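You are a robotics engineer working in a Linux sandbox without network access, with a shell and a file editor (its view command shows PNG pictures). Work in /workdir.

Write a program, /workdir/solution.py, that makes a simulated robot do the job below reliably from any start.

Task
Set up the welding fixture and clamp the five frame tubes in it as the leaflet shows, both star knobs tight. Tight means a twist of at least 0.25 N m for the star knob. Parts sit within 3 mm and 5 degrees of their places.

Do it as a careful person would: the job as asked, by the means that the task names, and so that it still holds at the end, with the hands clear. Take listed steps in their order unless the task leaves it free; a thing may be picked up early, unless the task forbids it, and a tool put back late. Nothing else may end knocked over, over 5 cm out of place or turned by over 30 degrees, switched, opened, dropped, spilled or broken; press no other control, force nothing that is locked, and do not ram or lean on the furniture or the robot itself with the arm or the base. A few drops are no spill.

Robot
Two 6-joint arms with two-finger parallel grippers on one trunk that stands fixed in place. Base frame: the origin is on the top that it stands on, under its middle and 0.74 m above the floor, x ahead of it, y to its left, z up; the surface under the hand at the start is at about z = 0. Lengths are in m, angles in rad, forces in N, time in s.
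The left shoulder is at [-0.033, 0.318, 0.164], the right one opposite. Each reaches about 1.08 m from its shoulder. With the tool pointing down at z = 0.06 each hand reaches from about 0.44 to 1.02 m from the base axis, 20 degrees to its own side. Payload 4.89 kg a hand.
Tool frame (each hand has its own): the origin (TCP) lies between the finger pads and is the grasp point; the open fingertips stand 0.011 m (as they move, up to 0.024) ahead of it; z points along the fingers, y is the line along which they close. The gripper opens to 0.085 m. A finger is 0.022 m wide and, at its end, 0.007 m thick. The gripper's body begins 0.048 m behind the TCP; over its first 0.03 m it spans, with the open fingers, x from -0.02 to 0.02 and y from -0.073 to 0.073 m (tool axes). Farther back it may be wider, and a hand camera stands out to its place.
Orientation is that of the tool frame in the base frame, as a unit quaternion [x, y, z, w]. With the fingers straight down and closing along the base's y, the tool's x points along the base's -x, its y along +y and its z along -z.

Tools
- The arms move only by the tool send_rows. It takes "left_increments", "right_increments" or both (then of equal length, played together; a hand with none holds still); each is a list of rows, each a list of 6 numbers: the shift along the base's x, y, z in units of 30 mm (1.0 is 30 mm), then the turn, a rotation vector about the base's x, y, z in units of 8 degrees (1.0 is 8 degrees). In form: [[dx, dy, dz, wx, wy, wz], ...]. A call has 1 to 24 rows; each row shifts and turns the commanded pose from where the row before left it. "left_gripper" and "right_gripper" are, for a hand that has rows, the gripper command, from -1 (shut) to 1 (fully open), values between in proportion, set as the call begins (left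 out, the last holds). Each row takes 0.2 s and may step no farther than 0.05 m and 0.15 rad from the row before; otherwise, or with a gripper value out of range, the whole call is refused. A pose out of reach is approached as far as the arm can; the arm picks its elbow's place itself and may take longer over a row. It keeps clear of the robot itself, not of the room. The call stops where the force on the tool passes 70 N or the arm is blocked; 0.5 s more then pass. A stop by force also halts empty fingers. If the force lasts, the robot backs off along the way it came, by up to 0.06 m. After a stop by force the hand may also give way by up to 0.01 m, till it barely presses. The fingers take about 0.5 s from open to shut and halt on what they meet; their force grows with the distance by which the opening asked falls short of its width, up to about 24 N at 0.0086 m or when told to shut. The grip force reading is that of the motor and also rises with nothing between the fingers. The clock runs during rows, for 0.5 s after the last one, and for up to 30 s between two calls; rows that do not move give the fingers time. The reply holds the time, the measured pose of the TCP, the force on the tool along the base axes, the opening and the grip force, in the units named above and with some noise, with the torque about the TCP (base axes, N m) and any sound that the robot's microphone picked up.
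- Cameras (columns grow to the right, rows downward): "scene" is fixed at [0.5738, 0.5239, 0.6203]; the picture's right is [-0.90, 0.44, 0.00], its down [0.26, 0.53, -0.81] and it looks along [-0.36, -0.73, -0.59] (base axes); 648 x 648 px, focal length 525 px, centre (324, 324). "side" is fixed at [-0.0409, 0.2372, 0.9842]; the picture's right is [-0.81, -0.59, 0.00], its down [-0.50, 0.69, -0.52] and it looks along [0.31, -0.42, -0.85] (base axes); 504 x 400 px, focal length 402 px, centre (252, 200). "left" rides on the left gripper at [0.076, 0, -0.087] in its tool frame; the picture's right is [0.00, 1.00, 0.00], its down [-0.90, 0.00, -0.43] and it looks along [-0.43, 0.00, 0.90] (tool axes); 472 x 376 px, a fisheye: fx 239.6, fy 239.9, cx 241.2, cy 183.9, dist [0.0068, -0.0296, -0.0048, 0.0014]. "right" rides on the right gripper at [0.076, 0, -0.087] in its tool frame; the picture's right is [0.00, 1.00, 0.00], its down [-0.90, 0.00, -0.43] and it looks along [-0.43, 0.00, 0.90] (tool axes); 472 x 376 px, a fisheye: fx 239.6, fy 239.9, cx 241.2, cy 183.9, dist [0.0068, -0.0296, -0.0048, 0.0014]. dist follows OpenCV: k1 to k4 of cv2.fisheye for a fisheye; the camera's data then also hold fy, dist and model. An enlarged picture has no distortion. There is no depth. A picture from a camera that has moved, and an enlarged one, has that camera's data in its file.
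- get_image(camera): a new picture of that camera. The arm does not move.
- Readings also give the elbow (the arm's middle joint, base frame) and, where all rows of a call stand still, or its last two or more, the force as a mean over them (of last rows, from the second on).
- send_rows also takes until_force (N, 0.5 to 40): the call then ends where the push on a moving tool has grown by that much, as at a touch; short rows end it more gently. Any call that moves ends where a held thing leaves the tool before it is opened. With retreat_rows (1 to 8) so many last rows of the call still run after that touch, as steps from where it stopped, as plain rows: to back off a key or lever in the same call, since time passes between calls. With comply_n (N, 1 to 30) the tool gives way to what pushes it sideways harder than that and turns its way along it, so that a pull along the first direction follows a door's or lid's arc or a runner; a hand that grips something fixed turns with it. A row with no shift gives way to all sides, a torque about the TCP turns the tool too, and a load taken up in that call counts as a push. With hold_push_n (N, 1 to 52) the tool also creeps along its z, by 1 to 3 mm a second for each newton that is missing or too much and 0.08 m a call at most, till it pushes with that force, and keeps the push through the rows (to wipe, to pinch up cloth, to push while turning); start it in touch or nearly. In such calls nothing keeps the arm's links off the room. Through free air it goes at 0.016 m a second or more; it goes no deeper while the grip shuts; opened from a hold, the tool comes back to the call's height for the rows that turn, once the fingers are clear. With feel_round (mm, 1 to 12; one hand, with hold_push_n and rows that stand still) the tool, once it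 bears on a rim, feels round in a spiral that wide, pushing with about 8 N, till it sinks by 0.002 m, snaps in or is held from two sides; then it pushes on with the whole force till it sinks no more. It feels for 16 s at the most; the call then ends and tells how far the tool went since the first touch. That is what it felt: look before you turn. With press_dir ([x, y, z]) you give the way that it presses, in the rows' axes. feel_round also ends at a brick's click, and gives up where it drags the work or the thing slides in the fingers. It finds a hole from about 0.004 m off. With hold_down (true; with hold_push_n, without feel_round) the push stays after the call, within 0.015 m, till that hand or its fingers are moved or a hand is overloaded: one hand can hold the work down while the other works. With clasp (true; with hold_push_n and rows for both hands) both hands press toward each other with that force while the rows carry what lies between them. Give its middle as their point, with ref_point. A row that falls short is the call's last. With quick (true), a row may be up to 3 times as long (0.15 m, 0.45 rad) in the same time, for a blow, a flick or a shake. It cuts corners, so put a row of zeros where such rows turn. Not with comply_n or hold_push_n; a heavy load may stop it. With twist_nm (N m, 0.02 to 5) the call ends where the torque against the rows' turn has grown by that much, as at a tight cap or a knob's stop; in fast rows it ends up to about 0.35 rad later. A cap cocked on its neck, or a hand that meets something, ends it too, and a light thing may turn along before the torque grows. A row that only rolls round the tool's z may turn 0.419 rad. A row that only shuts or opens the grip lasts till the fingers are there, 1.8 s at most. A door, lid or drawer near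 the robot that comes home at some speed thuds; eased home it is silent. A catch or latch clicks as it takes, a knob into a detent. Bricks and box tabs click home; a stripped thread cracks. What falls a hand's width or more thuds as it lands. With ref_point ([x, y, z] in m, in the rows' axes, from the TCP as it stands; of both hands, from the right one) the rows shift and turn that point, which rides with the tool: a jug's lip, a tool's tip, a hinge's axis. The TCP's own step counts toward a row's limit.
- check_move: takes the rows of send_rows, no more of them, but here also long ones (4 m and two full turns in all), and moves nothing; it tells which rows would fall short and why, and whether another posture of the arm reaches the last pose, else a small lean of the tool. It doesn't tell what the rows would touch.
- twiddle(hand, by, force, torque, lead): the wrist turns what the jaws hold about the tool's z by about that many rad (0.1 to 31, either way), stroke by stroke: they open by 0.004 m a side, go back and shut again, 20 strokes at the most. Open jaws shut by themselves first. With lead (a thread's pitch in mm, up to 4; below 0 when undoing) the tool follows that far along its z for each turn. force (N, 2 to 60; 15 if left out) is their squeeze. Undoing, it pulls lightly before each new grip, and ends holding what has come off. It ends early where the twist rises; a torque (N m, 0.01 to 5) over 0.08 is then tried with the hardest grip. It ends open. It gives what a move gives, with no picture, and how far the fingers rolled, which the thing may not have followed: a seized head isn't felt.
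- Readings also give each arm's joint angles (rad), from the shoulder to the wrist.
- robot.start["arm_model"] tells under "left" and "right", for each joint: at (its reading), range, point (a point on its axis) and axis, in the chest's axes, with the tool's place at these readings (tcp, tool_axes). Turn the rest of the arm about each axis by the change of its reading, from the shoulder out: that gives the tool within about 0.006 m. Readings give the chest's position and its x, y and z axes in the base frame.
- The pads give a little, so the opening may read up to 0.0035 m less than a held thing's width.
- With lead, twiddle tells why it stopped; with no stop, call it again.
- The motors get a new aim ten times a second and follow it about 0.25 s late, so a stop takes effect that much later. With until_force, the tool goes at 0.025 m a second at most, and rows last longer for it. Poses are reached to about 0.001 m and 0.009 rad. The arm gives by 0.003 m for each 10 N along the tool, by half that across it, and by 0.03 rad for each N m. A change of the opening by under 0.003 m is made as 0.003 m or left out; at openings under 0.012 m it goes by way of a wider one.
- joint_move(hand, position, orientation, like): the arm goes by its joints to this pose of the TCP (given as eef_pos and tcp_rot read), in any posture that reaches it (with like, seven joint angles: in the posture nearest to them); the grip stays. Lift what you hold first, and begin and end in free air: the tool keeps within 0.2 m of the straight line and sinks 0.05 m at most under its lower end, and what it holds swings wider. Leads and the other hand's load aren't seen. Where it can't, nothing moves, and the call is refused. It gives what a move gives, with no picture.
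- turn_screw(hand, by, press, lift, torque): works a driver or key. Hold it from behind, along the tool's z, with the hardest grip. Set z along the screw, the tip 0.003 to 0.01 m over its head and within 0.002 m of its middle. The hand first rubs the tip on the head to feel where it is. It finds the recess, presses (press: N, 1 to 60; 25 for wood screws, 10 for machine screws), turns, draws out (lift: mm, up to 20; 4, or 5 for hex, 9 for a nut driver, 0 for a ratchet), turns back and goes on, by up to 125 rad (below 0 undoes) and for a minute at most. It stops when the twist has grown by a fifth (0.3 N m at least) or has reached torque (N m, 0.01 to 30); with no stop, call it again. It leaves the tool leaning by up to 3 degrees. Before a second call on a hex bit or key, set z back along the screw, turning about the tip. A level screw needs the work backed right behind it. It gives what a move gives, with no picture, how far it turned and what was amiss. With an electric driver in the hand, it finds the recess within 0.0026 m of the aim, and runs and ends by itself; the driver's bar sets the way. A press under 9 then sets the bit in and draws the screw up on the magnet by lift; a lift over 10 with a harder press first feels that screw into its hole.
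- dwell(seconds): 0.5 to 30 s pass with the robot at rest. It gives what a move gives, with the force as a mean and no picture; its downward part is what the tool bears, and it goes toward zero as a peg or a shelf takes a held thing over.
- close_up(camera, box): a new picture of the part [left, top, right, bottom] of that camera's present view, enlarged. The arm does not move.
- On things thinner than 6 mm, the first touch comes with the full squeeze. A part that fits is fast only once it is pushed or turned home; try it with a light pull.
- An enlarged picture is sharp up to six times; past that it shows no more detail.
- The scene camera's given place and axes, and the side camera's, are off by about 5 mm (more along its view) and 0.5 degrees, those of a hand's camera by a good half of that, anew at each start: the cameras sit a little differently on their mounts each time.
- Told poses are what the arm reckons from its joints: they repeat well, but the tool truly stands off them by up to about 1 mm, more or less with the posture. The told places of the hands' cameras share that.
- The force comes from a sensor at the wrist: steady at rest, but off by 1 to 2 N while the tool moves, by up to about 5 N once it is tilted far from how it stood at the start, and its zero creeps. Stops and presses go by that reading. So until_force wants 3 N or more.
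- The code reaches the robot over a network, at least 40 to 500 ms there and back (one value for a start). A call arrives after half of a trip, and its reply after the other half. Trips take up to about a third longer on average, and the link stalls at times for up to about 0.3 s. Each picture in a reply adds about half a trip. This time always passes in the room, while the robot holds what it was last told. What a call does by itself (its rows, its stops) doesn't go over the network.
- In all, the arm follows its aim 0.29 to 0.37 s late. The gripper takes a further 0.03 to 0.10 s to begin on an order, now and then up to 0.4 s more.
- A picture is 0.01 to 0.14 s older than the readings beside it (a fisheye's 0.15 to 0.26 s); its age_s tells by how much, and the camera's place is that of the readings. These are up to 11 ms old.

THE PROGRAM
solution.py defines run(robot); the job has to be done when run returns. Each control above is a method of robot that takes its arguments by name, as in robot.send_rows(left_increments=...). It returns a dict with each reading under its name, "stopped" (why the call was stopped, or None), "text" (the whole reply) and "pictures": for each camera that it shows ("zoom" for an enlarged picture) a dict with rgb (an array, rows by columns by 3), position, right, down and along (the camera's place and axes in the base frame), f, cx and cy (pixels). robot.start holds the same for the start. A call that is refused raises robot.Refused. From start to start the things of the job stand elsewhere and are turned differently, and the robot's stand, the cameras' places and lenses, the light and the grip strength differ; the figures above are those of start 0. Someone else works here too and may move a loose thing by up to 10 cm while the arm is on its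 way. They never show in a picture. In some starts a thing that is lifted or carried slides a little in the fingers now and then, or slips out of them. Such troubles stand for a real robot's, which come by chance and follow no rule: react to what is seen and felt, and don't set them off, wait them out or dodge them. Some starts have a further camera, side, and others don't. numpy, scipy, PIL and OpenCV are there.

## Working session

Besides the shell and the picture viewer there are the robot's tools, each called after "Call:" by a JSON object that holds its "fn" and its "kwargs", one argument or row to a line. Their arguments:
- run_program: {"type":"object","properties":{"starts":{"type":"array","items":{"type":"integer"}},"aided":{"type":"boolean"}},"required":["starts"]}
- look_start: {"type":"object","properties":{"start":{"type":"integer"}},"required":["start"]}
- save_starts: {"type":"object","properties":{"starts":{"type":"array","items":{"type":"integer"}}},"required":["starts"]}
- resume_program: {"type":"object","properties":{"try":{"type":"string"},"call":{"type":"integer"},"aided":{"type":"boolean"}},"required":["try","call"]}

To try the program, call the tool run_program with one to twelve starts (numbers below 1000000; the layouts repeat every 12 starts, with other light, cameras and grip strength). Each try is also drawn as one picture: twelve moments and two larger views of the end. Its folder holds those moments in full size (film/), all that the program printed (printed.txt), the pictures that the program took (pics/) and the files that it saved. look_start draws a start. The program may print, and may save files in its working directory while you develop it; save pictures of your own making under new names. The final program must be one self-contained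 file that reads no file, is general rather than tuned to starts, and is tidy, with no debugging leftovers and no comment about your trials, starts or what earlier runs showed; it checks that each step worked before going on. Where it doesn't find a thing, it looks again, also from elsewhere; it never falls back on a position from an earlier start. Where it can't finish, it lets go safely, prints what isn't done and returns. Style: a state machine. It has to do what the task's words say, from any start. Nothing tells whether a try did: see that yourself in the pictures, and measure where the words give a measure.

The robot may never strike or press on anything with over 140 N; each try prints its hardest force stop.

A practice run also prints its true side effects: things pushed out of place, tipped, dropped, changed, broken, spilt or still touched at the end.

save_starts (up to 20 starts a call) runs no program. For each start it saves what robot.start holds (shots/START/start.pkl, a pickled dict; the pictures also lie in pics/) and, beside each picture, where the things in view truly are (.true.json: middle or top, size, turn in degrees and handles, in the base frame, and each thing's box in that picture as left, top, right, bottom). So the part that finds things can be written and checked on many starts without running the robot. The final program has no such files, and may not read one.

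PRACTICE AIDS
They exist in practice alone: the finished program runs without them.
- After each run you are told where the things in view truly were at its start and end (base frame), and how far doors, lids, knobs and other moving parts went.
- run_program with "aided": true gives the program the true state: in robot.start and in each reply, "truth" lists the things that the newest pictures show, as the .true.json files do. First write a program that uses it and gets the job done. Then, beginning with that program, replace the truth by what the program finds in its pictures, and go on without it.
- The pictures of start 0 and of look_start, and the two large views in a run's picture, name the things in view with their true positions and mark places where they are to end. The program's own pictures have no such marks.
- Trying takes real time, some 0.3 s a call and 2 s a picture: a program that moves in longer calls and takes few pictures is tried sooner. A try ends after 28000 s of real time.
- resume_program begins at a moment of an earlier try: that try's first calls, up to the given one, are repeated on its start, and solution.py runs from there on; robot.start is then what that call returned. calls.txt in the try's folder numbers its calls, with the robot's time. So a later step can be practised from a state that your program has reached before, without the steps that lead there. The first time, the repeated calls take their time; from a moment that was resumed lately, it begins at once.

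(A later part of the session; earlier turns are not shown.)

```bash
cd /workdir; cat src/60_workplace.py src/70_plans.py
```

```text
# ------------------------------------------------------------------ the workplace

DOWN = -Z


def leaning(azimuth, lean):
    """A line of sight that leans off the vertical."""
    return np.array([np.sin(lean) * np.cos(azimuth), np.sin(lean) * np.sin(azimuth), -np.cos(lean)])


def widened(points, margin):
    return np.vstack([points + margin * way for way in (X, Y, -X, -Y)])


class Workplace:
    """The two hands and what is known of the bench; moves and looks that avoid collisions."""

    def __init__(self, robot):
        self.robot, self.readings = robot, dict(robot.start)
        self.hands = [Hand(robot, name, self.readings) for name in HANDS]
        self.rng = np.random.default_rng(1)
        self.plate = None
        self.parts = []                 # all that are known, but for a held one
        self.spurned = []               # (hand, tool pose) at which something went wrong
        self.choose_parking()

    def choose_parking(self):
        """Each arm waits swung as far round its own side as the room allows."""
        postures = np.array([(swung, -0.1, 1.55, 1.45, np.pi / 2, 0) for swung in np.linspace(0, -2.5, 26)])
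        for hand in self.hands:
            slack = Space(hand.arm, Solids(self.furniture()), hand_balls(FULL_OPENING)).slack(postures)
            hand.parking = postures[max(np.argmin(np.r_[slack > 0, False]) - 1, 0)]

    def other(self, hand):
        return self.hands[hand is self.hands[0]]

    def furniture(self):
        if self.plate is None:
            return mast() + UNSEEN_BENCH
        return mast() + fixture(self.plate) + surroundings(self.plate)

    def things(self, but=None):
        return self.furniture() + [p for part in self.parts if part is not but for p in part.prisms()]

    @contextmanager
    def without(self, part):
        """The bench as it will be once a part has been taken away."""
        parts, self.parts = self.parts, [other for other in self.parts if other is not part]
        try:
            yield
        finally:
            self.parts = parts

    def whereabouts(self, part):
        """The middle of a part in the base frame, whether it is held or not."""
        holder = [hand.pose for hand in self.hands if hand.held is part]
        return apply(holder[0], part.middle) if holder else part.middle

    def obstacles(self, hand, but=None):
        """What a hand has to keep clear of, with the other arm parked."""
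        other = self.other(hand)
        return Solids(self.things(but) + other.arm.prisms(other.parking))

    def space(self, hand):
        other = self.other(hand)
        return Space(hand.arm, Solids(self.things() + other.arm.prisms(other.joints)), hand.carried())

    def spite(self, hand, poses):
        """What it costs to try again near poses that failed."""
        cost = np.zeros(len(poses))
        for who, pose in self.spurned:
            if who is hand:
                near = length(poses[:, :3, 3] - pose[:3, 3]) < 0.13
                cost += near * (0.3 + 2 * (length((poses - pose)[:, :3, :3].reshape(-1, 9)) < 0.3))
        return cost

    def travel(self, hand, pose):
        """Bring a hand to a pose through free air."""
        q, allowed = hand.arm.solve(pose)
        try:
            if not allowed[0]:
                raise Trouble(f"a pose is out of the {hand.name} arm's reach")
            *way, last = self.space(hand).path(hand.joints, q[0], self.rng)
            for posture in way:
                hand.glide(posture)
            hand.glide(last, pose)
        except Trouble:
            if not hand.held or hand.holds():
                self.spurned.append((hand, pose))
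            raise

    def rise(self, hand):
        """Lift a hand straight up until it is well clear of everything."""
        poses = np.array([shifted(hand.aim, Z * lift) for lift in np.arange(0, 0.13, 0.01)])
        q, allowed = hand.arm.solve(poses)
        count = np.argmin(np.r_[allowed, False])
        if count:
            best = np.argmax(np.minimum(self.space(hand).slack(q[:count]), 0.04) - 0.001 * np.arange(count))
            if best:
                hand.line(poses[best], step=0.005, until_force=25)

    def park(self, hand):
        if np.abs(hand.joints - hand.parking).max() > 0.1:
            self.travel(hand, hand.arm.forward(hand.parking)[0][0])

    def call_on(self, hand):
        """Make room for a hand."""
        self.park(self.other(hand))

    def snap(self, hand, points):
        """A picture of the points from where the hand is."""
        hand.follow([hand.aim])
        reply = self.robot.close_up(camera=hand.name, box=hand.camera.box(hand.pose, points))
        other = self.other(hand)
        arms = hand.arm.prisms(hand.joints, 0.008)[:-2] + other.arm.prisms(other.joints, 0.008)
        return View(reply["pictures"]["zoom"], hand.camera, hand.pose, finger_balls(hand.width), arms)

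    def viewpoint(self, hand, points, distance, sight=DOWN, yaw=None):
        """The cost and tool pose of the best look at the points, as near to the wish as can be."""
        sights = [sight, DOWN] + [leaning(a, lean) for lean in (0.3, 0.6, 0.9) for a in np.arange(8) * np.pi / 4]
        middle, poses, costs = points.mean(0), [], []
        for way, farther, k in itertools.product(sights, (1, 1.35), range(8)):
            heading = k * np.pi / 4 + (yaw or 0)
            pose = turn(swing(DOWN, way)) @ tool_down((0, 0, 0), heading) @ turn(Y * 0.15)
            eye = middle - way * distance * farther
            poses.append(shifted(pose, eye - apply(pose, hand.camera.mount[:3, 3])))
            costs.append(3 * angle(way, sight) + 2 * (farther - 1) + (yaw is not None) * min(k, 8 - k))
        q, allowed = hand.arm.solve(poses)
        solids = self.obstacles(hand)
        allowed[allowed] = Space(hand.arm, solids, hand_balls(FULL_OPENING)).slack(q[allowed]) > 0
        costs = np.array(costs) + 0.4 * np.abs(q - hand.joints) @ Arm.LEVERS + self.spite(hand, np.array(poses))
        best = np.inf, None
        for k in sorted(np.flatnonzero(allowed), key=costs.__getitem__):
            if costs[k] >= best[0]:
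                break
            eye = apply(poses[k], hand.camera.mount[:3, 3])
            blockers = Solids(solids.prisms + hand.arm.prisms(q[k], 0.008)[:-2])
            hidden = blockers.first_hit(eye, unit(points - eye)) < length(points - eye) - 0.003
            if costs[k] + 6 * hidden.mean() < best[0]:
                best = costs[k] + 6 * hidden.mean(), poses[k]
        return best

    def look(self, points, distance, hand=None, margin=0.0, **wish):
        """Move a hand, or the better placed one, to look at the points. None if it cannot."""
        options = [(*self.viewpoint(h, points, distance, **wish), h) for h in ([hand] if hand else self.hands)]
        _, pose, hand = min(options, key=lambda option: option[0])
        if pose is None:
            return None
        self.call_on(hand)
        if hand.opening < FULL_OPENING:
            hand.grip(FULL_OPENING)
        self.travel(hand, pose)
        return self.snap(hand, widened(points, margin))


# ------------------------------------------------------------------ planning a transfer

MOST_TILT = np.radians(62)
SPARES = ((0.008, 0.9), (0.014, 0.3), (0.022, 0.0))         # fingers wider than the part, and the cost
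LIFTS = np.array([0, 0.01, 0.022, 0.036, 0.05, 0.065, 0.08, 0.1, 0.12])


@dataclass
class Berth:
    """A tool pose to which the hand can come straight down."""

    pose: np.ndarray
    opening: float
    lift: float
    cost: float

    @property
    def hover(self):
        return shifted(self.pose, Z * self.lift)


@dataclass
class Goal:
    """Poses, in the plate's frame, any of which will do for a part. Without a place it is set aside."""

    poses: np.ndarray
    cost: float = 0.0
    place: Place = None


@dataclass
class Plan:
    hand: Hand
    part: Part
    grip: np.ndarray            # the tool in the part's frame
    width: float
    pick: Berth
    target: np.ndarray          # the part in the plate's frame
    drop: Berth
    goal: Goal
    cost: float

    @property
    def place(self):
        return self.goal.place


@cache
def all_grips(kind):
    """Every way to hold a kind of part: tool poses in its frame, widths and costs."""
    own, grips = Solids(kind.body + kind.pegs), []
    for point, axis, width, cost in kind.grips:
        balls = hand_balls(width + 0.008)
        downward = X if axis[2] == 1 else unit(axis[2] * axis - Z)
        for k, side, (rank, (ahead, aside)) in itertools.product(range(24), (1, -1), enumerate(kind.depths)):
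            y, z = side * axis, apply(turn(axis * k * np.pi / 12), downward)
            pose = frame(point, np.c_[np.cross(y, z), y, z]) @ frame((aside, 0, ahead - fingertip(width)))
            if np.min(own.distance(apply(pose, balls[:, :3])) - balls[:, 3]) > 0.002:
                grips.append((pose, width, cost + 0.6 * rank))
    return tuple(map(np.array, zip(*grips)))


def berth(arm, solids, pose, width, load):
    """The best opening and height from which to come down to a tool pose, or None."""
    q, allowed = arm.solve([shifted(pose, Z * lift) for lift in LIFTS])
    q, options = q[:np.argmin(np.r_[allowed, False])], []
    for spare, cost in SPARES if len(q) > 3 else ():
        balls = hand_balls(width, width + spare)
        free = Space(arm, solids, np.vstack([balls, load])).slack(q[3:]) > -0.004
        top = 3 + np.argmax(free)
        tool, links = arm.clearance(q[:top], balls, solids)
        if not free.any() or tool.min() < 0.0008 or links.min() < 0.008:
            break
        heights = apply(pose, balls[:, :3])[:, 2] - balls[:, 3]
        cramp = np.max(0.6 * np.minimum(heights - heights.min(), 0.012) - tool, initial=0)
        cost += 200 * cramp + 40 * max(0.025 - links.min(), 0)
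        options.append(Berth(pose, width + spare, LIFTS[top], cost))
    return min(options, key=lambda option: option.cost, default=None)


def strain(arm, poses, most_tilt, tilt_cost):
    """Joint angles for tool poses and how awkward they are; infinite where the arm cannot."""
    tilt = np.arccos(np.clip(-poses[:, 2, 2], -1, 1))
    q, cost = np.zeros((len(poses), 6)), np.full(len(poses), np.inf)
    sound = np.flatnonzero((tilt < most_tilt) & (np.abs(poses[:, 2, 1]) < 0.45))
    if len(sound):
        q[sound], allowed = arm.solve(poses[sound])
        sound = sound[allowed]
        margin = np.minimum(q[sound] - arm.limits[:, 0], arm.limits[:, 1] - q[sound])
        cost[sound] = tilt_cost * tilt[sound] + 5 * np.maximum(0.3 - margin, 0).sum(1)
    return q, cost


class Planner:
    """Chooses the hand, the grip and the target for a part."""

    def __init__(self, work):
        self.work = work

    def to_places(self, places):
        return [Goal(place.pose @ np.array(place.kind.alike), place=place) for place in places]

    def aside(self, part, hand, taker):
        """Goals on free spots of the bench that suit a hand, and the one that takes the part from there."""
        kind, plate = part.kind, self.work.plate
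        spots = np.array(list(itertools.product(np.arange(-0.32, 0.28, 0.03), np.arange(-0.52, 0.53, 0.03), [0.012 - PLATE_TOP])))
        reaches = [length(apply(plate, spots)[:, :2] - h.arm.shoulder[:2]) for h in (hand, taker)]
        solids = Solids(self.work.things(but=part))
        room = solids.distance(apply(plate, spots))
        costs = 15 * np.maximum(np.abs(np.array(reaches) - 0.55) - 0.2, 0).sum(0) + 30 * (0.1 - room)
        costs += length(apply(plate, spots) - self.work.whereabouts(part)) + 0.5 * length(spots)
        rests = kind.rests + ([kind.grounded(inverse(plate) @ hand.load)] if part is hand.held else [])
        alike, goals, used = np.array(kind.alike[::1 + len(kind.alike) // 9]), [], []
        for k in sorted(np.flatnonzero(room > 0.035), key=costs.__getitem__):
            if len(used) < 6 and all(length(spots[k] - spot) > 0.07 for spot in used):
                before = len(goals)
                for (rank, rest), yaw in itertools.product(enumerate(rests), np.arange(8) * np.pi / 4):
                    pose = kind.resting(rest, yaw, *spots[k, :2], -PLATE_TOP)
                    skin = apply(plate @ pose, kind.skin)
                    gap = solids.distance(skin).min()
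                    if gap > 0.022 and over(BENCH, plate, skin).all():
                        goals.append(Goal(pose @ alike, costs[k] + 8 * rank + 20 * max(0.05 - gap, 0)))
                used += [spots[k]] * (len(goals) > before)
        return goals

    def plan(self, hand, part, goals, limit=np.inf):
        """The cheapest way for a hand to bring a part to one of the goals, or None."""
        kind, arm = part.kind, hand.arm
        if part is hand.held:
            grips, widths, costs = inverse(part.pose)[None], np.array([hand.width]), np.zeros(1)
            q = hand.joints[None]
        else:
            grips, widths, costs = all_grips(kind)
            q, extra = strain(arm, part.pose @ grips, MOST_TILT, 2)
            costs = costs + extra + self.work.spite(hand, part.pose @ grips) + 0.1 * np.abs(q - hand.joints) @ Arm.LEVERS
            grips, widths, costs, q = (a[costs < limit] for a in (grips, widths, costs, q))
        rows = []
        for goal in goals if len(grips) else ():
            screwed = goal.place is not None and kind is KNOB
            drops = (self.work.plate @ goal.poses[:, None] @ grips).reshape(-1, 4, 4)
            ends, extra = strain(arm, drops, 0.12 if screwed else MOST_TILT, 8 if kind in TUBES else 5)
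            extra += screwed * 0.5 * (np.pi + ends[:, 5] * arm.mirror[1]) + self.work.spite(hand, drops)
            n, g = np.divmod(np.arange(len(drops)), len(grips))
            total = goal.cost + costs[g] + extra + 0.1 * np.abs(ends - q[g]) @ Arm.LEVERS
            rows += [(total[k], g[k], goal.poses[n[k]], drops[k], goal) for k in np.flatnonzero(total < limit)]
        solids, berths, best = self.work.obstacles(hand, but=part), {}, None

        def berth_at(pose, g):
            key = tuple(np.round(pose[:3].ravel(), 3))
            if key not in berths:
                berths[key] = berth(arm, solids, pose, widths[g], kind.balls(inverse(grips[g])))
            return berths[key]

        for cost, g, target, pose, goal in sorted(rows, key=lambda row: row[0]):
            if cost >= limit or len(berths) > 500:
                break
            pick = Berth(hand.pose, 0, 0, 0) if part is hand.held else berth_at(part.pose @ grips[g], g)
            drop = pick and berth_at(pose, g)
            if drop and cost + pick.cost + drop.cost < limit:
                limit = cost + pick.cost + drop.cost
                best = Plan(hand, part, grips[g], widths[g], pick, target, drop, goal, limit)
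        return best

    def direct(self, parts, places, hands):
        """The cheapest plan that brings one of the parts to one of the places, or None."""
        best, goals = None, self.to_places(places)
        for hand, part in itertools.product(hands, parts):
            best = self.plan(hand, part, goals, best.cost if best else DEAREST) or best
        return best

    def relay(self, part, places, hands):
        """A plan that sets a part aside; if possible so that it can go to one of the places from there."""
        spot = apply(self.work.plate, places[0].pose[:3, 3] if places else np.zeros(3))
        taker = min(self.work.hands, key=lambda h: abs(length(spot[:2] - h.arm.shoulder[:2]) - 0.55))
        fallback = None
        for hand in sorted(hands, key=lambda h: h is not taker):
            goals = self.aside(part, hand, taker)
            for _ in range(10):
                plan = self.plan(hand, part, goals)
                if plan is None:
                    break
                with self.work.without(part):
                    if not places or self.direct([Part(part.kind, self.work.plate @ plan.target)], places, self.work.hands):
                        return plan
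                fallback = fallback or plan
                goals = [goal for goal in goals if goal is not plan.goal]
        return fallback

    def wrench(self, place):
        """A hand, and the berth in which its fingers stand round a knob on its stud."""
        options = []
        for hand, yaw in itertools.product(self.work.hands, np.arange(8) * np.pi / 4):
            pose = hand.plate @ tool_down(place.pose[:3, 3] + Z * (0.011 + fingertip(0.044)), yaw)
            found = berth(hand.arm, self.work.obstacles(hand), pose, 0.06, np.zeros((0, 4)))
            if found:
                q, cost = strain(hand.arm, pose[None], MOST_TILT, 0)
                options.append((found.cost + cost[0] + abs(q[0, 5]) + 0.3 * np.abs(q[0] - hand.joints) @ Arm.LEVERS, hand, found))
        if not options:
            raise Trouble("no hand can get at the knob")
        return min(options, key=lambda option: option[0])[1:]

    def best(self, parts, places, hands):
        """A plan for one of the parts: straight to one of the places, or else by way of the bench."""
        relays = (self.relay(part, places, hands) for part in parts)
        return self.direct(parts, places, hands) or next(filter(None, relays), None)
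```

```bash
cd /workdir; cat src/20_things.py; cat dev/trace.py dev/brief.py; ls runs | tail -20; ls runs/017_start24 | head -30
```

```text
# ------------------------------------------------------------------ the parts


@dataclass(eq=False)
class Kind:
    """A kind of part, in its own frame."""

    name: str
    count: int
    colour: str
    body: list                  # the prisms that show the colour
    grips: list                 # (point, closing axis, width, cost)
    depths: tuple               # where the fingertips may end from a grip point (ahead, aside), best first
    rests: list                 # turns in which it can lie on the bench, the handiest first
    alike: list                 # turns that leave it as it was
    period: float               # its shape repeats with this angle when seen from above
    pegs: list = field(default_factory=list)
    bore: float = 0.0
    entry: float = 0.0          # how far it goes into its holes or down its stud
    usual: int = 1              # so many of its rests are common

    def __post_init__(self):
        self.body = painted(self.colour, self.body)
        self.hulls = [p.corners() for p in self.body]
        self.corners = np.vstack(self.hulls + [p.corners() for p in self.pegs])
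        shown = np.vstack(self.hulls)
        self.middle = (shown.min(0) + shown.max(0)) / 2
        self.size = length(self.corners - self.middle).max()
        self.skin, self.bulk = self._points(0.022), self._points(0.006)
        self.rests = [self.grounded(rest) for rest in self.rests]
        # (point, normal, whether it shows the colour): these tell top from bottom
        self.marks = [(np.r_[apply(peg.pose, X * (peg.radius - 0.003))[:2], z], normal, normal[2] > 0)
                      for peg in self.pegs
                      for z, normal in ((self.corners[:, 2].min(), -Z), (shown[:, 2].max(), Z))]

    def _points(self, spacing):
        """Points spread over the surface."""
        points = []
        for prism in self.body + self.pegs:
            axes = [np.linspace(-h, h, 2 + int(2 * h / spacing)) for h in prism.half]
            grid = np.array(list(itertools.product(*axes)))
            grid = grid[np.any(np.abs(grid) == prism.half, axis=1)]
            if prism.radius == prism.half[0]:
                grid[:, :2] = unit(grid[:, :2]) * np.abs(grid[:, :2]).max(1, keepdims=True)
            points.append(apply(prism.pose, grid))
        return np.vstack(points)

    def balls(self, pose):
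        """The surface as balls for the collision check."""
        return np.c_[apply(pose, self.skin), np.zeros(len(self.skin))]

    def coloured(self, up):
        """The corners of the convex pieces that show the colour. Glossy parts show it only on top."""
        if self.colour not in ("steel", "black"):
            return self.hulls
        heights = [hull @ nearest_axis(up) for hull in self.hulls]
        tops = [hull[h > h.max() - 0.0022] for hull, h in zip(self.hulls, heights)]
        return tops if min(map(len, tops)) >= 4 and np.abs(up).max() > 0.85 else self.hulls

    def grounded(self, pose):
        """The pose moved up or down until its lowest corner is at zero."""
        return shifted(pose, -Z * apply(pose, self.corners)[:, 2].min())

    def resting(self, rest, yaw, x, y, floor):
        """Its pose with the middle over (x, y), lying on a floor of that height."""
        pose = turn(yaw * Z) @ rest
        middle = apply(pose, self.middle)
        return shifted(pose, (x - middle[0], y - middle[1], floor))


class Lobes(Prism):
    """Two opposite lobes of a knob's star."""

    def ring(self, z, inset=0.0):
        t = np.radians(np.linspace((-30, 150), (30, 210), 9)).T.ravel()
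        r = 0.022 + 0.002 * np.cos(6 * t) - inset
        return apply(self.pose, np.c_[r * np.cos(t), r * np.sin(t), np.full(len(t), z)])


def _spins(count):
    return [turn(Z * 2 * np.pi * k / count) for k in range(count)]


def _either_way_up(count):
    return [flip @ spin for flip in (UPRIGHT, FLIP) for spin in _spins(count)]


def _spokes(count):
    return [np.array([np.cos(t), np.sin(t), 0]) for t in np.arange(count) * np.pi / count]


def _tube(name, count, size, stations):
    grips = [(s * Z, axis, 0.025, 220 * size * abs(s)) for s in stations for axis in (X, Y)]
    return Kind(name, count, "steel", [Prism(np.eye(4), (0.0125, 0.0125, size / 2), 0.003)],
                grips, DEEP, [ON_SIDE], _either_way_up(4), np.pi)


UPRIGHT, ON_SIDE, FLIP = np.eye(4), turn(X * np.pi / 2), turn(X * np.pi)
DEEP = ((0.007, 0), (0.004, 0), (0, 0))
DEAREST = 9.0                   # a transfer that costs more goes by way of the bench
SHALLOW = ((0.0026, 0), (0.001, 0.006), (0.001, -0.006), (-0.0003, 0.0075), (-0.0003, -0.0075))

BLOCK = Kind(
    "corner block", 4, "red",
    [box((-0.012, 0.062), (-0.012, 0.012), (0, 0.022), 0.002),
     box((-0.012, 0.012), (-0.012, 0.062), (0, 0.022), 0.002)],
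    [(s * along + 0.011 * Z, across, 0.024, 40 * abs(s - 0.03))
     for along, across in ((X, Y), (Y, X)) for s in (0.03, 0.036, 0.043, 0.05)]
    + [(0.036 * along + 0.011 * Z, unit(across - slope * Z), 0.024 + 0.014 * slope, DEAREST + 5 * slope)
       for along, across in ((X, Y), (Y, X)) for slope in (0.12, 0.24)],
    DEEP, [turn(np.radians(16.7) * unit(X - Y)), ON_SIDE, turn(-Y * np.pi / 2), FLIP], [UPRIGHT], 2 * np.pi,
    pegs=[cylinder(x, y, 0.0078, (-0.014, 0), (0.002, 0)) for x, y in ((0.05, 0), (0, 0.05))], entry=0.014)
LONG_TUBE = _tube("long tube", 2, 0.325, (0, -0.02, 0.02, -0.04, 0.04))
SHORT_TUBE = _tube("short tube", 3, 0.124, (0, -0.015, 0.015, -0.033, 0.033))
PIN = Kind(
    "stop pin", 4, "brass",
    [cylinder(0, 0, 0.012, (0, 0.038), (0, 0.002)), cylinder(0, 0, 0.0078, (-0.014, 0), (0.002, 0))],
    [(z * Z, axis, 0.024, cost) for z, cost in ((0.02, 0), (0.029, 0.3)) for axis in _spokes(12)]
    + [(0.012 * Z, Z, 0.052, 2)],
    ((0.007, 0), (0.003, 0)), [UPRIGHT, ON_SIDE, FLIP], _spins(24), 0.0, entry=0.014, usual=2)
BAR = Kind(
    "clamp bar", 2, "blue", [box((-0.09, 0.09), (-0.014, 0.014), (-0.005, 0.005), 0.0015)],
    [(s * X, Y, 0.028, 25 * abs(s) + 2000 * s ** 2 * (abs(s) > 0.03)) for s in np.arange(-4, 5) * 0.015]
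    + [(0.02 * side * X, Z, 0.01, DEAREST) for side in (1, -1)],
    SHALLOW, [UPRIGHT, turn(X * np.radians(66)), ON_SIDE], _either_way_up(2), np.pi, bore=0.006, entry=0.027)
WASHER = Kind(
    "thick washer", 2, "steel", [cylinder(0, 0, 0.014, (-0.004, 0.004))],
    [(np.zeros(3), axis, 0.028, 0) for axis in _spokes(12)],
    SHALLOW, [UPRIGHT, ON_SIDE], _either_way_up(24), 0.0, bore=0.0065, entry=0.017)
KNOB = Kind(
    "star knob", 2, "black",
    [Lobes(spin @ frame(0.022 * Z), (0.024, 0.01, 0.006), 0.01, (0.001, 0.001)) for spin in _spins(6)[:3]],
    [(0.022 * Z, axis, 0.043, 0) for axis in _spokes(6)[1::2]] + [(0.022 * Z, axis, 0.048, 2) for axis in _spokes(3)],
    DEEP, [UPRIGHT, turn(X * np.radians(58)), ON_SIDE, FLIP], _spins(24), np.pi / 3,
    pegs=[cylinder(0, 0, 0.011, (0, 0.016))], entry=0.0105)
KINDS = (BLOCK, LONG_TUBE, SHORT_TUBE, PIN, BAR, WASHER, KNOB)
TUBES = (LONG_TUBE, SHORT_TUBE)
PLUGS = (BLOCK, PIN)            # these may stand in holes


@dataclass(eq=False)
class Part:
    kind: Kind
    pose: np.ndarray
    score: float = 0.0
    place: object = None        # where it has been built in

    @property
    def middle(self):
        return apply(self.pose, self.kind.middle)

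    def prisms(self):
        return [p.moved(self.pose) for p in self.kind.body + self.kind.pegs]


# ------------------------------------------------------------------ the fixture
# The plate's frame lies in the middle of its top, x across it toward the leaflet.

PLATE_TOP = 0.040
HOLE_RADIUS = 0.008
STUDS = (-0.075, 0.075)
STUD_TOP = 0.052
THREAD_PITCH = 0.0015
HOLES = np.array([(0.05 * i, 0.05 * j + 0.025, 0) for i in range(-2, 3) for j in range(-4, 4)
                  if i or j not in (-2, 1)])
BETWEEN_HOLES = np.array([(0.05 * i + 0.025, 0.05 * j, 0) for i in range(-2, 2) for j in range(-3, 4)])
PLATE = ((-0.125, 0.125), (-0.2, 0.2))
BENCH = ((-0.455, 0.340), (-0.600, 0.660))
RACK = ((-0.135, 0.125), (0.228, 0.442))
RACK_TOP = 0.018


@dataclass(eq=False)
class Place:
    """Where a part belongs, in the plate's frame."""

    step: int
    kind: Kind
    pose: np.ndarray
    label: str
    part: Part = None
    done: bool = False


def leaflet_places():
    """The places in the order of the leaflet's steps."""
    along_x, along_y = turn(Y * np.pi / 2), turn(X * np.pi / 2)
    corners = ((1, -1, 1), (1, 1, 2), (-1, -1, 0), (-1, 1, 3))
    steps = [
        (2, BLOCK, [turn(Z * quarter * np.pi / 2, (0.1 * i, 0.175 * j, 0)) for i, j, quarter in corners]),
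        (3, LONG_TUBE, [shifted(along_y, (x, 0, 0.0125)) for x in (0.075, -0.075)]),
        (4, SHORT_TUBE, [shifted(along_x, (0, y, 0.0125)) for y in (-0.15, 0.15)]),
        (5, PIN, [frame((0, y, 0)) for y in (-0.125, -0.025, 0.025, 0.125)]),
        (6, SHORT_TUBE, [shifted(along_x, (0, 0, 0.0125))]),
        (7, BAR, [frame((0, y, 0.030)) for y in STUDS]),
        (8, WASHER, [frame((0, y, 0.039)) for y in STUDS]),
        (9, KNOB, [frame((0, y, 0.043)) for y in STUDS]),
    ]
    return [Place(step, kind, pose, f"step {step}, {kind.name} {n} of {len(poses)}")
            for step, kind, poses in steps for n, pose in enumerate(poses, 1)]


def over(area, plate, xy):
    """Which of the spots (x, y) lie over an area of the plate's frame."""
    local = (np.asarray(xy)[..., :2] - plate[:2, 3]) @ plate[:2, :2]
    low, high = np.transpose(area)
    return np.all((local > low) & (local < high), axis=-1)


def ground(plate, xy):
    """The height of the bench, the rack or the plate at spots (x, y)."""
    return plate[2, 3] - PLATE_TOP + PLATE_TOP * over(PLATE, plate, xy) + RACK_TOP * over(RACK, plate, xy)


def _board(ys, foot, top):
    """A leaflet that leans from its foot (x, z) to its top (x, z), with the stand behind it."""
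    (x0, z0), (x1, z1) = foot, top
    lean = turn(Y * np.arctan2(x1 - x0, z1 - z0), (x0, 0, z0))
    return box((0, 0.02), ys, (0, np.hypot(x1 - x0, z1 - z0))).moved(lean)


def fixture(plate):
    """The plate with its lugs and studs, and the parts rack."""
    low = -PLATE_TOP
    prisms = painted("black", [box(*PLATE, (low, 0)), box((-0.02, 0.02), (-0.22, 0.22), (low, low + 0.008))])
    prisms += painted("steel", [box(*RACK, (low, low + RACK_TOP))] + [
        cylinder(0, y, radius, (0, top)) for y in STUDS for radius, top in ((0.005, STUD_TOP), (0.009, 0.005))])
    return [p.moved(plate) for p in prisms]


def surroundings(plate):
    """What stands round the fixture and has to be left alone."""
    low = -PLATE_TOP
    plinth = box((0.138, 0.35), (-0.225, 0.225), (low, low + 0.052))
    prisms = [replace(plinth, colour="blue"),
              _board((-0.198, 0.198), (0.146, 0.012), (0.32, 0.31)),          # leaflet
              box((0.2, 0.33), (-0.14, 0.14), (0, 0.2)),
              box((0.342, 0.6), (-2, 2), (low, 2)),                         # walls
              box((-1, 0.6), (1.33, 2), (low, 2)),
              box((-1.8, -0.55), (0.8, 1.4), (low, 0.2)),                   # cabinet
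              box((-0.172, 0.008), (0.523, 0.675), (low, low + 0.035)),     # tray
              box((-0.17, 0.02), (0.68, 1.1), (low, low + 0.14)),           # next jobs
              _board((0.595, 1.0), (0.12, low), (0.29, 0.26)),
              box((0.18, 0.3), (0.595, 1.0), (low, 0.08)),
              box((-0.16, 0.05), (-1.3, -0.755), (low, low + 0.08)),
              _board((-1.3, -0.74), (0.08, low), (0.27, 0.25))]
    return [p.moved(plate) for p in prisms]


def mast():
    """The camera mast in the middle of the robot's stand."""
    return [cylinder(0, 0, 0.047, (0, 0.075)), box((-0.09, 0.05), (-0.05, 0.05), (0.06, 0.12)),
            rod((0, 0, 0.12), (-0.15, 0, 0.9), 0.025)]


UNSEEN_BENCH = [box((0.32, 1), (-2, 2), (0, 0.24)), box((0.7, 1), (-2, 2), (0, 2)), box((-1, 1), (0.72, 2), (0, 2))]




# ---- development only: tracing and checkpoints
import pickle,time,os
np.set_printoptions(precision=4,suppress=True,linewidth=200)
_log=open('trace.txt','w'); _J=None; _calls=[0]; _truth=[]; _fits=[]; RESUME=None
def L(*a): print(*a,file=_log,flush=True)
class _Robot:
    def __init__(s,r): s.r=r; s.start=r.start; s.Refused=r.Refused
    def __getattr__(s,n):
        def f(**k):
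            rep=getattr(s.r,n)(**k); _calls[0]+=1
            if 'truth' in rep and rep['truth']: _truth[:]=rep['truth']
            opts={a:(round(float(b),2) if 'gripper' in a else b) for a,b in k.items() if 'increments' not in a and a not in('box',)}
            if n in('twiddle',) or rep.get('stopped') or 'hold_push_n' in k or 'until_force' in k or 'twist_nm' in k or any('gripper' in a for a in k):
                h='left' if any(a.startswith('left') for a in k) or k.get('hand')=='left' else 'right'
                extra=[l for l in rep['text'].split('\n') if not l.startswith(('left_','right_','chest','clock','truth')) and 'joints allow' not in l]
                L('     ',_calls[0],n,opts,np.array(rep[h+'_eef_pos']),'F',np.round(rep[h+'_force'],1),'T',np.round(rep[h+'_torque'],2),'w',rep[h+'_width'],' '.join(extra).replace('the force on the tool changed by as much as was asked; the commanded pose now lies on the row\'s line, as far along as the tool got','TOUCH')[:500])
            return rep
        return f
def _dump(v): return dict(rgb=v.rgb,told=v.told,f=v.focal,c=v.centre,tool=v.tool,balls=v.balls,arms=[(p.pose,p.half,p.radius) for p in v.arms.prisms],name=v.camera.name,error=v.camera.error,grey=v.camera.grey)
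_nv=[0]; _snap=Workplace.snap
def _snap2(s,hand,points):
    v=_snap(s,hand,points); v.n=_nv[0]; _nv[0]+=1; os.makedirs('views',exist_ok=True)
    d=_dump(v); d.update(state=_state[0],truth=list(_truth),down=_J.down,parts=[(p.kind.name,p.pose,p.place is not None) for p in s.parts],plate=s.plate,hplate=hand.plate,held=hand.held and (hand.held.kind.name,hand.held.pose),target=_J.plan and (_J.plan.part.kind.name,_J.plan.target,_J.plan.part.pose),lost=_J.lost and (_J.lost[0].name,_J.lost[1]))
    pickle.dump(d,open(f'views/{v.n}.pkl','wb')); return v
Workplace.snap=_snap2
def _terr(kind,pose):
    c=apply(pose,(kind.corners.min(0)+kind.corners.max(0))/2)
    T=sorted([t for t in _truth if t['name']==kind.name and length(c-t['centre'])<0.04],key=lambda t:length(c-t['centre']))
    return '' if not T else f"truth_err {np.round((c-T[0]['centre'])*1000,1)} tilt {T[0]['tilt']}"
_fh=slide
def slide(kind,pose,view,downs):
    p=_fh(kind,pose,view,downs); q=pose if p is None else p; s,r=difference(pose,q); A=view.tool[:3,:3]
    s=(apply(q,kind.middle)-apply(pose,kind.middle))@A
    L(f'   held v{view.n}',_terr(kind,pose),*(() if p is None else (f'SLID {np.round(s*1000,1)} turn {np.degrees(r@A)[1]:.0f} ->',_terr(kind,q)))); _fits.append((view.n,kind.name,q)); return p
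_sc=score
def score(kind,pose,views,solids):
    v=_sc(kind,pose,views,solids)
    if _state[0] in('inspect','approach','verify','tighten','audit') and len(views)==1:
        L(f'   {_state[0]} v{views[0].n} {kind.name} score {v:.2f}/{_J.plan.part.score if _J.plan else 0:.2f} at {np.round(apply(pose,kind.middle),3)}',_terr(kind,pose)); _fits.append((views[0].n,kind.name,pose))
    return v
_ts=Job.take_stock
def _ts2(j,views,chart,sure):
    before=list(j.work.parts); t=time.process_time(); r=_ts(j,views,chart,sure)
    L(f'   stock v{views[0].n}-{views[-1].n} {time.process_time()-t:.0f}s gone',[p.kind.name for p in before if p not in j.work.parts])
    for p in j.work.parts:
        if p not in before:
            _fits.extend((v.n,p.kind.name,p.pose) for v in views)
            if len(before): L(f'   found {p.kind.name} {p.score:.2f} {np.round(p.middle,3)} up {np.round(p.pose[2,:3],2)}',_terr(p.kind,p.pose),'ADOPTED' if p.place else '')
    return r
Job.take_stock=_ts2
_gl=Hand.glide
def _gl2(h,q,target=None):
    q0=h.joints
    try: _gl(h,q,target)
    except Trouble as e:
        L('   glide',h.name,q0,'->',q,'got',h.joints,' '.join(l for l in h.readings['text'].split('\n') if not l.startswith(('left_','right_','chest','clock','truth')))[:600]); raise
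Hand.glide=_gl2
_state=['']; _step=Job.step
def _save(j):
    w=j.work
    return dict(calls=_calls[0],plate=w.plate,hands=[(h.aim,h.opening,h.plate,h.camera.error,h.camera.grey,h.camera.mount,h.camera.focal,h.camera.centre,h.camera.size) for h in w.hands],
      parts=[(p.kind.name,p.pose,p.place and j.places.index(p.place),p.score) for p in w.parts],done=[p.done for p in j.places],start={k:v for k,v in j.robot.start.items()})
_checks={}
def _step2(j,state):
    _state[0]=state.__name__; t=time.time()
    if state.__name__=='choose':
        c=_save(j); _checks[_calls[0]]=c
        if len(_checks)>1: c.pop('start')
        pickle.dump(_checks,open('checks.pkl','wb'))
    L(state.__name__,'call',_calls[0],'clock',j.work.readings['clock'])
    nxt=_step(j,state)
    if state.__name__ in('choose','inspect','put_aside') and j.plan:
        p=j.plan; L(f"   plan {p.hand.name} {p.part.kind.name} {np.round(p.part.middle,3)} -> {p.place.label if p.place else np.round(p.target[:3,3],2)} cost {p.cost:.1f} tilt {np.degrees(angle(p.pick.pose[:3,2],-Z)):.0f}/{np.degrees(angle(p.drop.pose[:3,2],-Z)):.0f}")
    if state.__name__=='survey': L('   known',[(p.kind.name[-4:],round(p.score,2)) for p in j.work.parts if p.place is None])
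    if nxt and nxt.__name__=='recover': L('   TROUBLE')
    pickle.dump(_fits,open('fits.pkl','wb'))
    return nxt
Job.step=_step2
_print=print
def print(*a,**k):
    _print(*a,**k)
    if 'file' not in k: _print('   >>',*a,file=_log,flush=True)
def run(robot):
    global _J
    r=_Robot(robot); t0=time.time()
    if RESUME:
        C=pickle.load(open(f'/workdir/runs/{RESUME[0]}/checks.pkl','rb')); c=C[RESUME[1]]; now=robot.start
        r.start={**C[min(C)]['start'],**{k:v for k,v in now.items() if k not in('pictures','arm_model')}}; _calls[0]=RESUME[1]
    j=_J=Job(r); w=j.work
    if not RESUME: j.run()
    else:
        w.plate=c['plate']; w.choose_parking(); j.surveys=1
        for h,d in zip(w.hands,c['hands']): h.aim,h.opening,h.plate,h.camera.error,h.camera.grey,h.camera.mount,h.camera.focal,h.camera.centre,h.camera.size=d
        for n,pose,pl,*sc in c['parts']:
            p=Part({k.name:k for k in KINDS}[n],pose,sc[0] if sc else 0.6); w.parts.append(p)
            if pl is not None: p.place=j.places[pl]; p.place.part=p
        for p,d in zip(j.places,c['done']): p.done=d
        state=j.choose
        while state: state=j.step(state)
    import resource; print(f'real {time.time()-t0:.0f}s cpu {time.process_time():.0f}s troubles {j.troubles} mem {resource.getrusage(0).ru_maxrss//1024}')
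import sys,re
# brief.py RUN [from_call to_call] : compact trace
t=open(f'/workdir/runs/{sys.argv[1]}/trace.txt').read().split('\n')
a,b=(int(sys.argv[2]),int(sys.argv[3])) if len(sys.argv)>3 else (0,10**9); call=0
for l in t:
    m=re.match(r'\w+ call (\d+)',l) or re.match(r'\s+(\d+) \w+ \{',l)
    if m: call=int(m.group(1))
    if not a<=call<=b or 'TROUBLE' in l: continue
    if re.match(r'\w+ call',l):
        if l.split()[0] in('choose','seat','search','survey','tighten','recover','put_aside'): print(' '.join(l.split()[:3:2]))
        continue
    l=re.sub(r'\s+',' ',l).replace('send_rows ','').replace("'until_force': ",'uf').replace("_gripper': ",'').replace('stopped in row ','row').replace(' (right hand)','').replace(' (left hand)','').replace('truth_err','te').replace('0.0','.0').replace('[ ','[').replace(' ]',']').replace("'",'')
    l=re.sub(r' T \[[^\]]*\]','',l) if 'twi' not in l and '-T' not in sys.argv else l
    print(l[:int(sys.argv[4]) if len(sys.argv)>4 and sys.argv[4].isdigit() else 150])
011_start9
012_start0
013_start3
014_start13
014_start15
014_start17
015_start15
016_start15
017_start24
017_start25
017_start26
017_start27
017_start28
017_start29
017_start30
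017_start31
017_start32
017_start33
017_start34
017_start35
calls.txt
checks.pkl
film
film.png
fits.pkl
pics
printed.txt
solution.py
trace.txt
views
```

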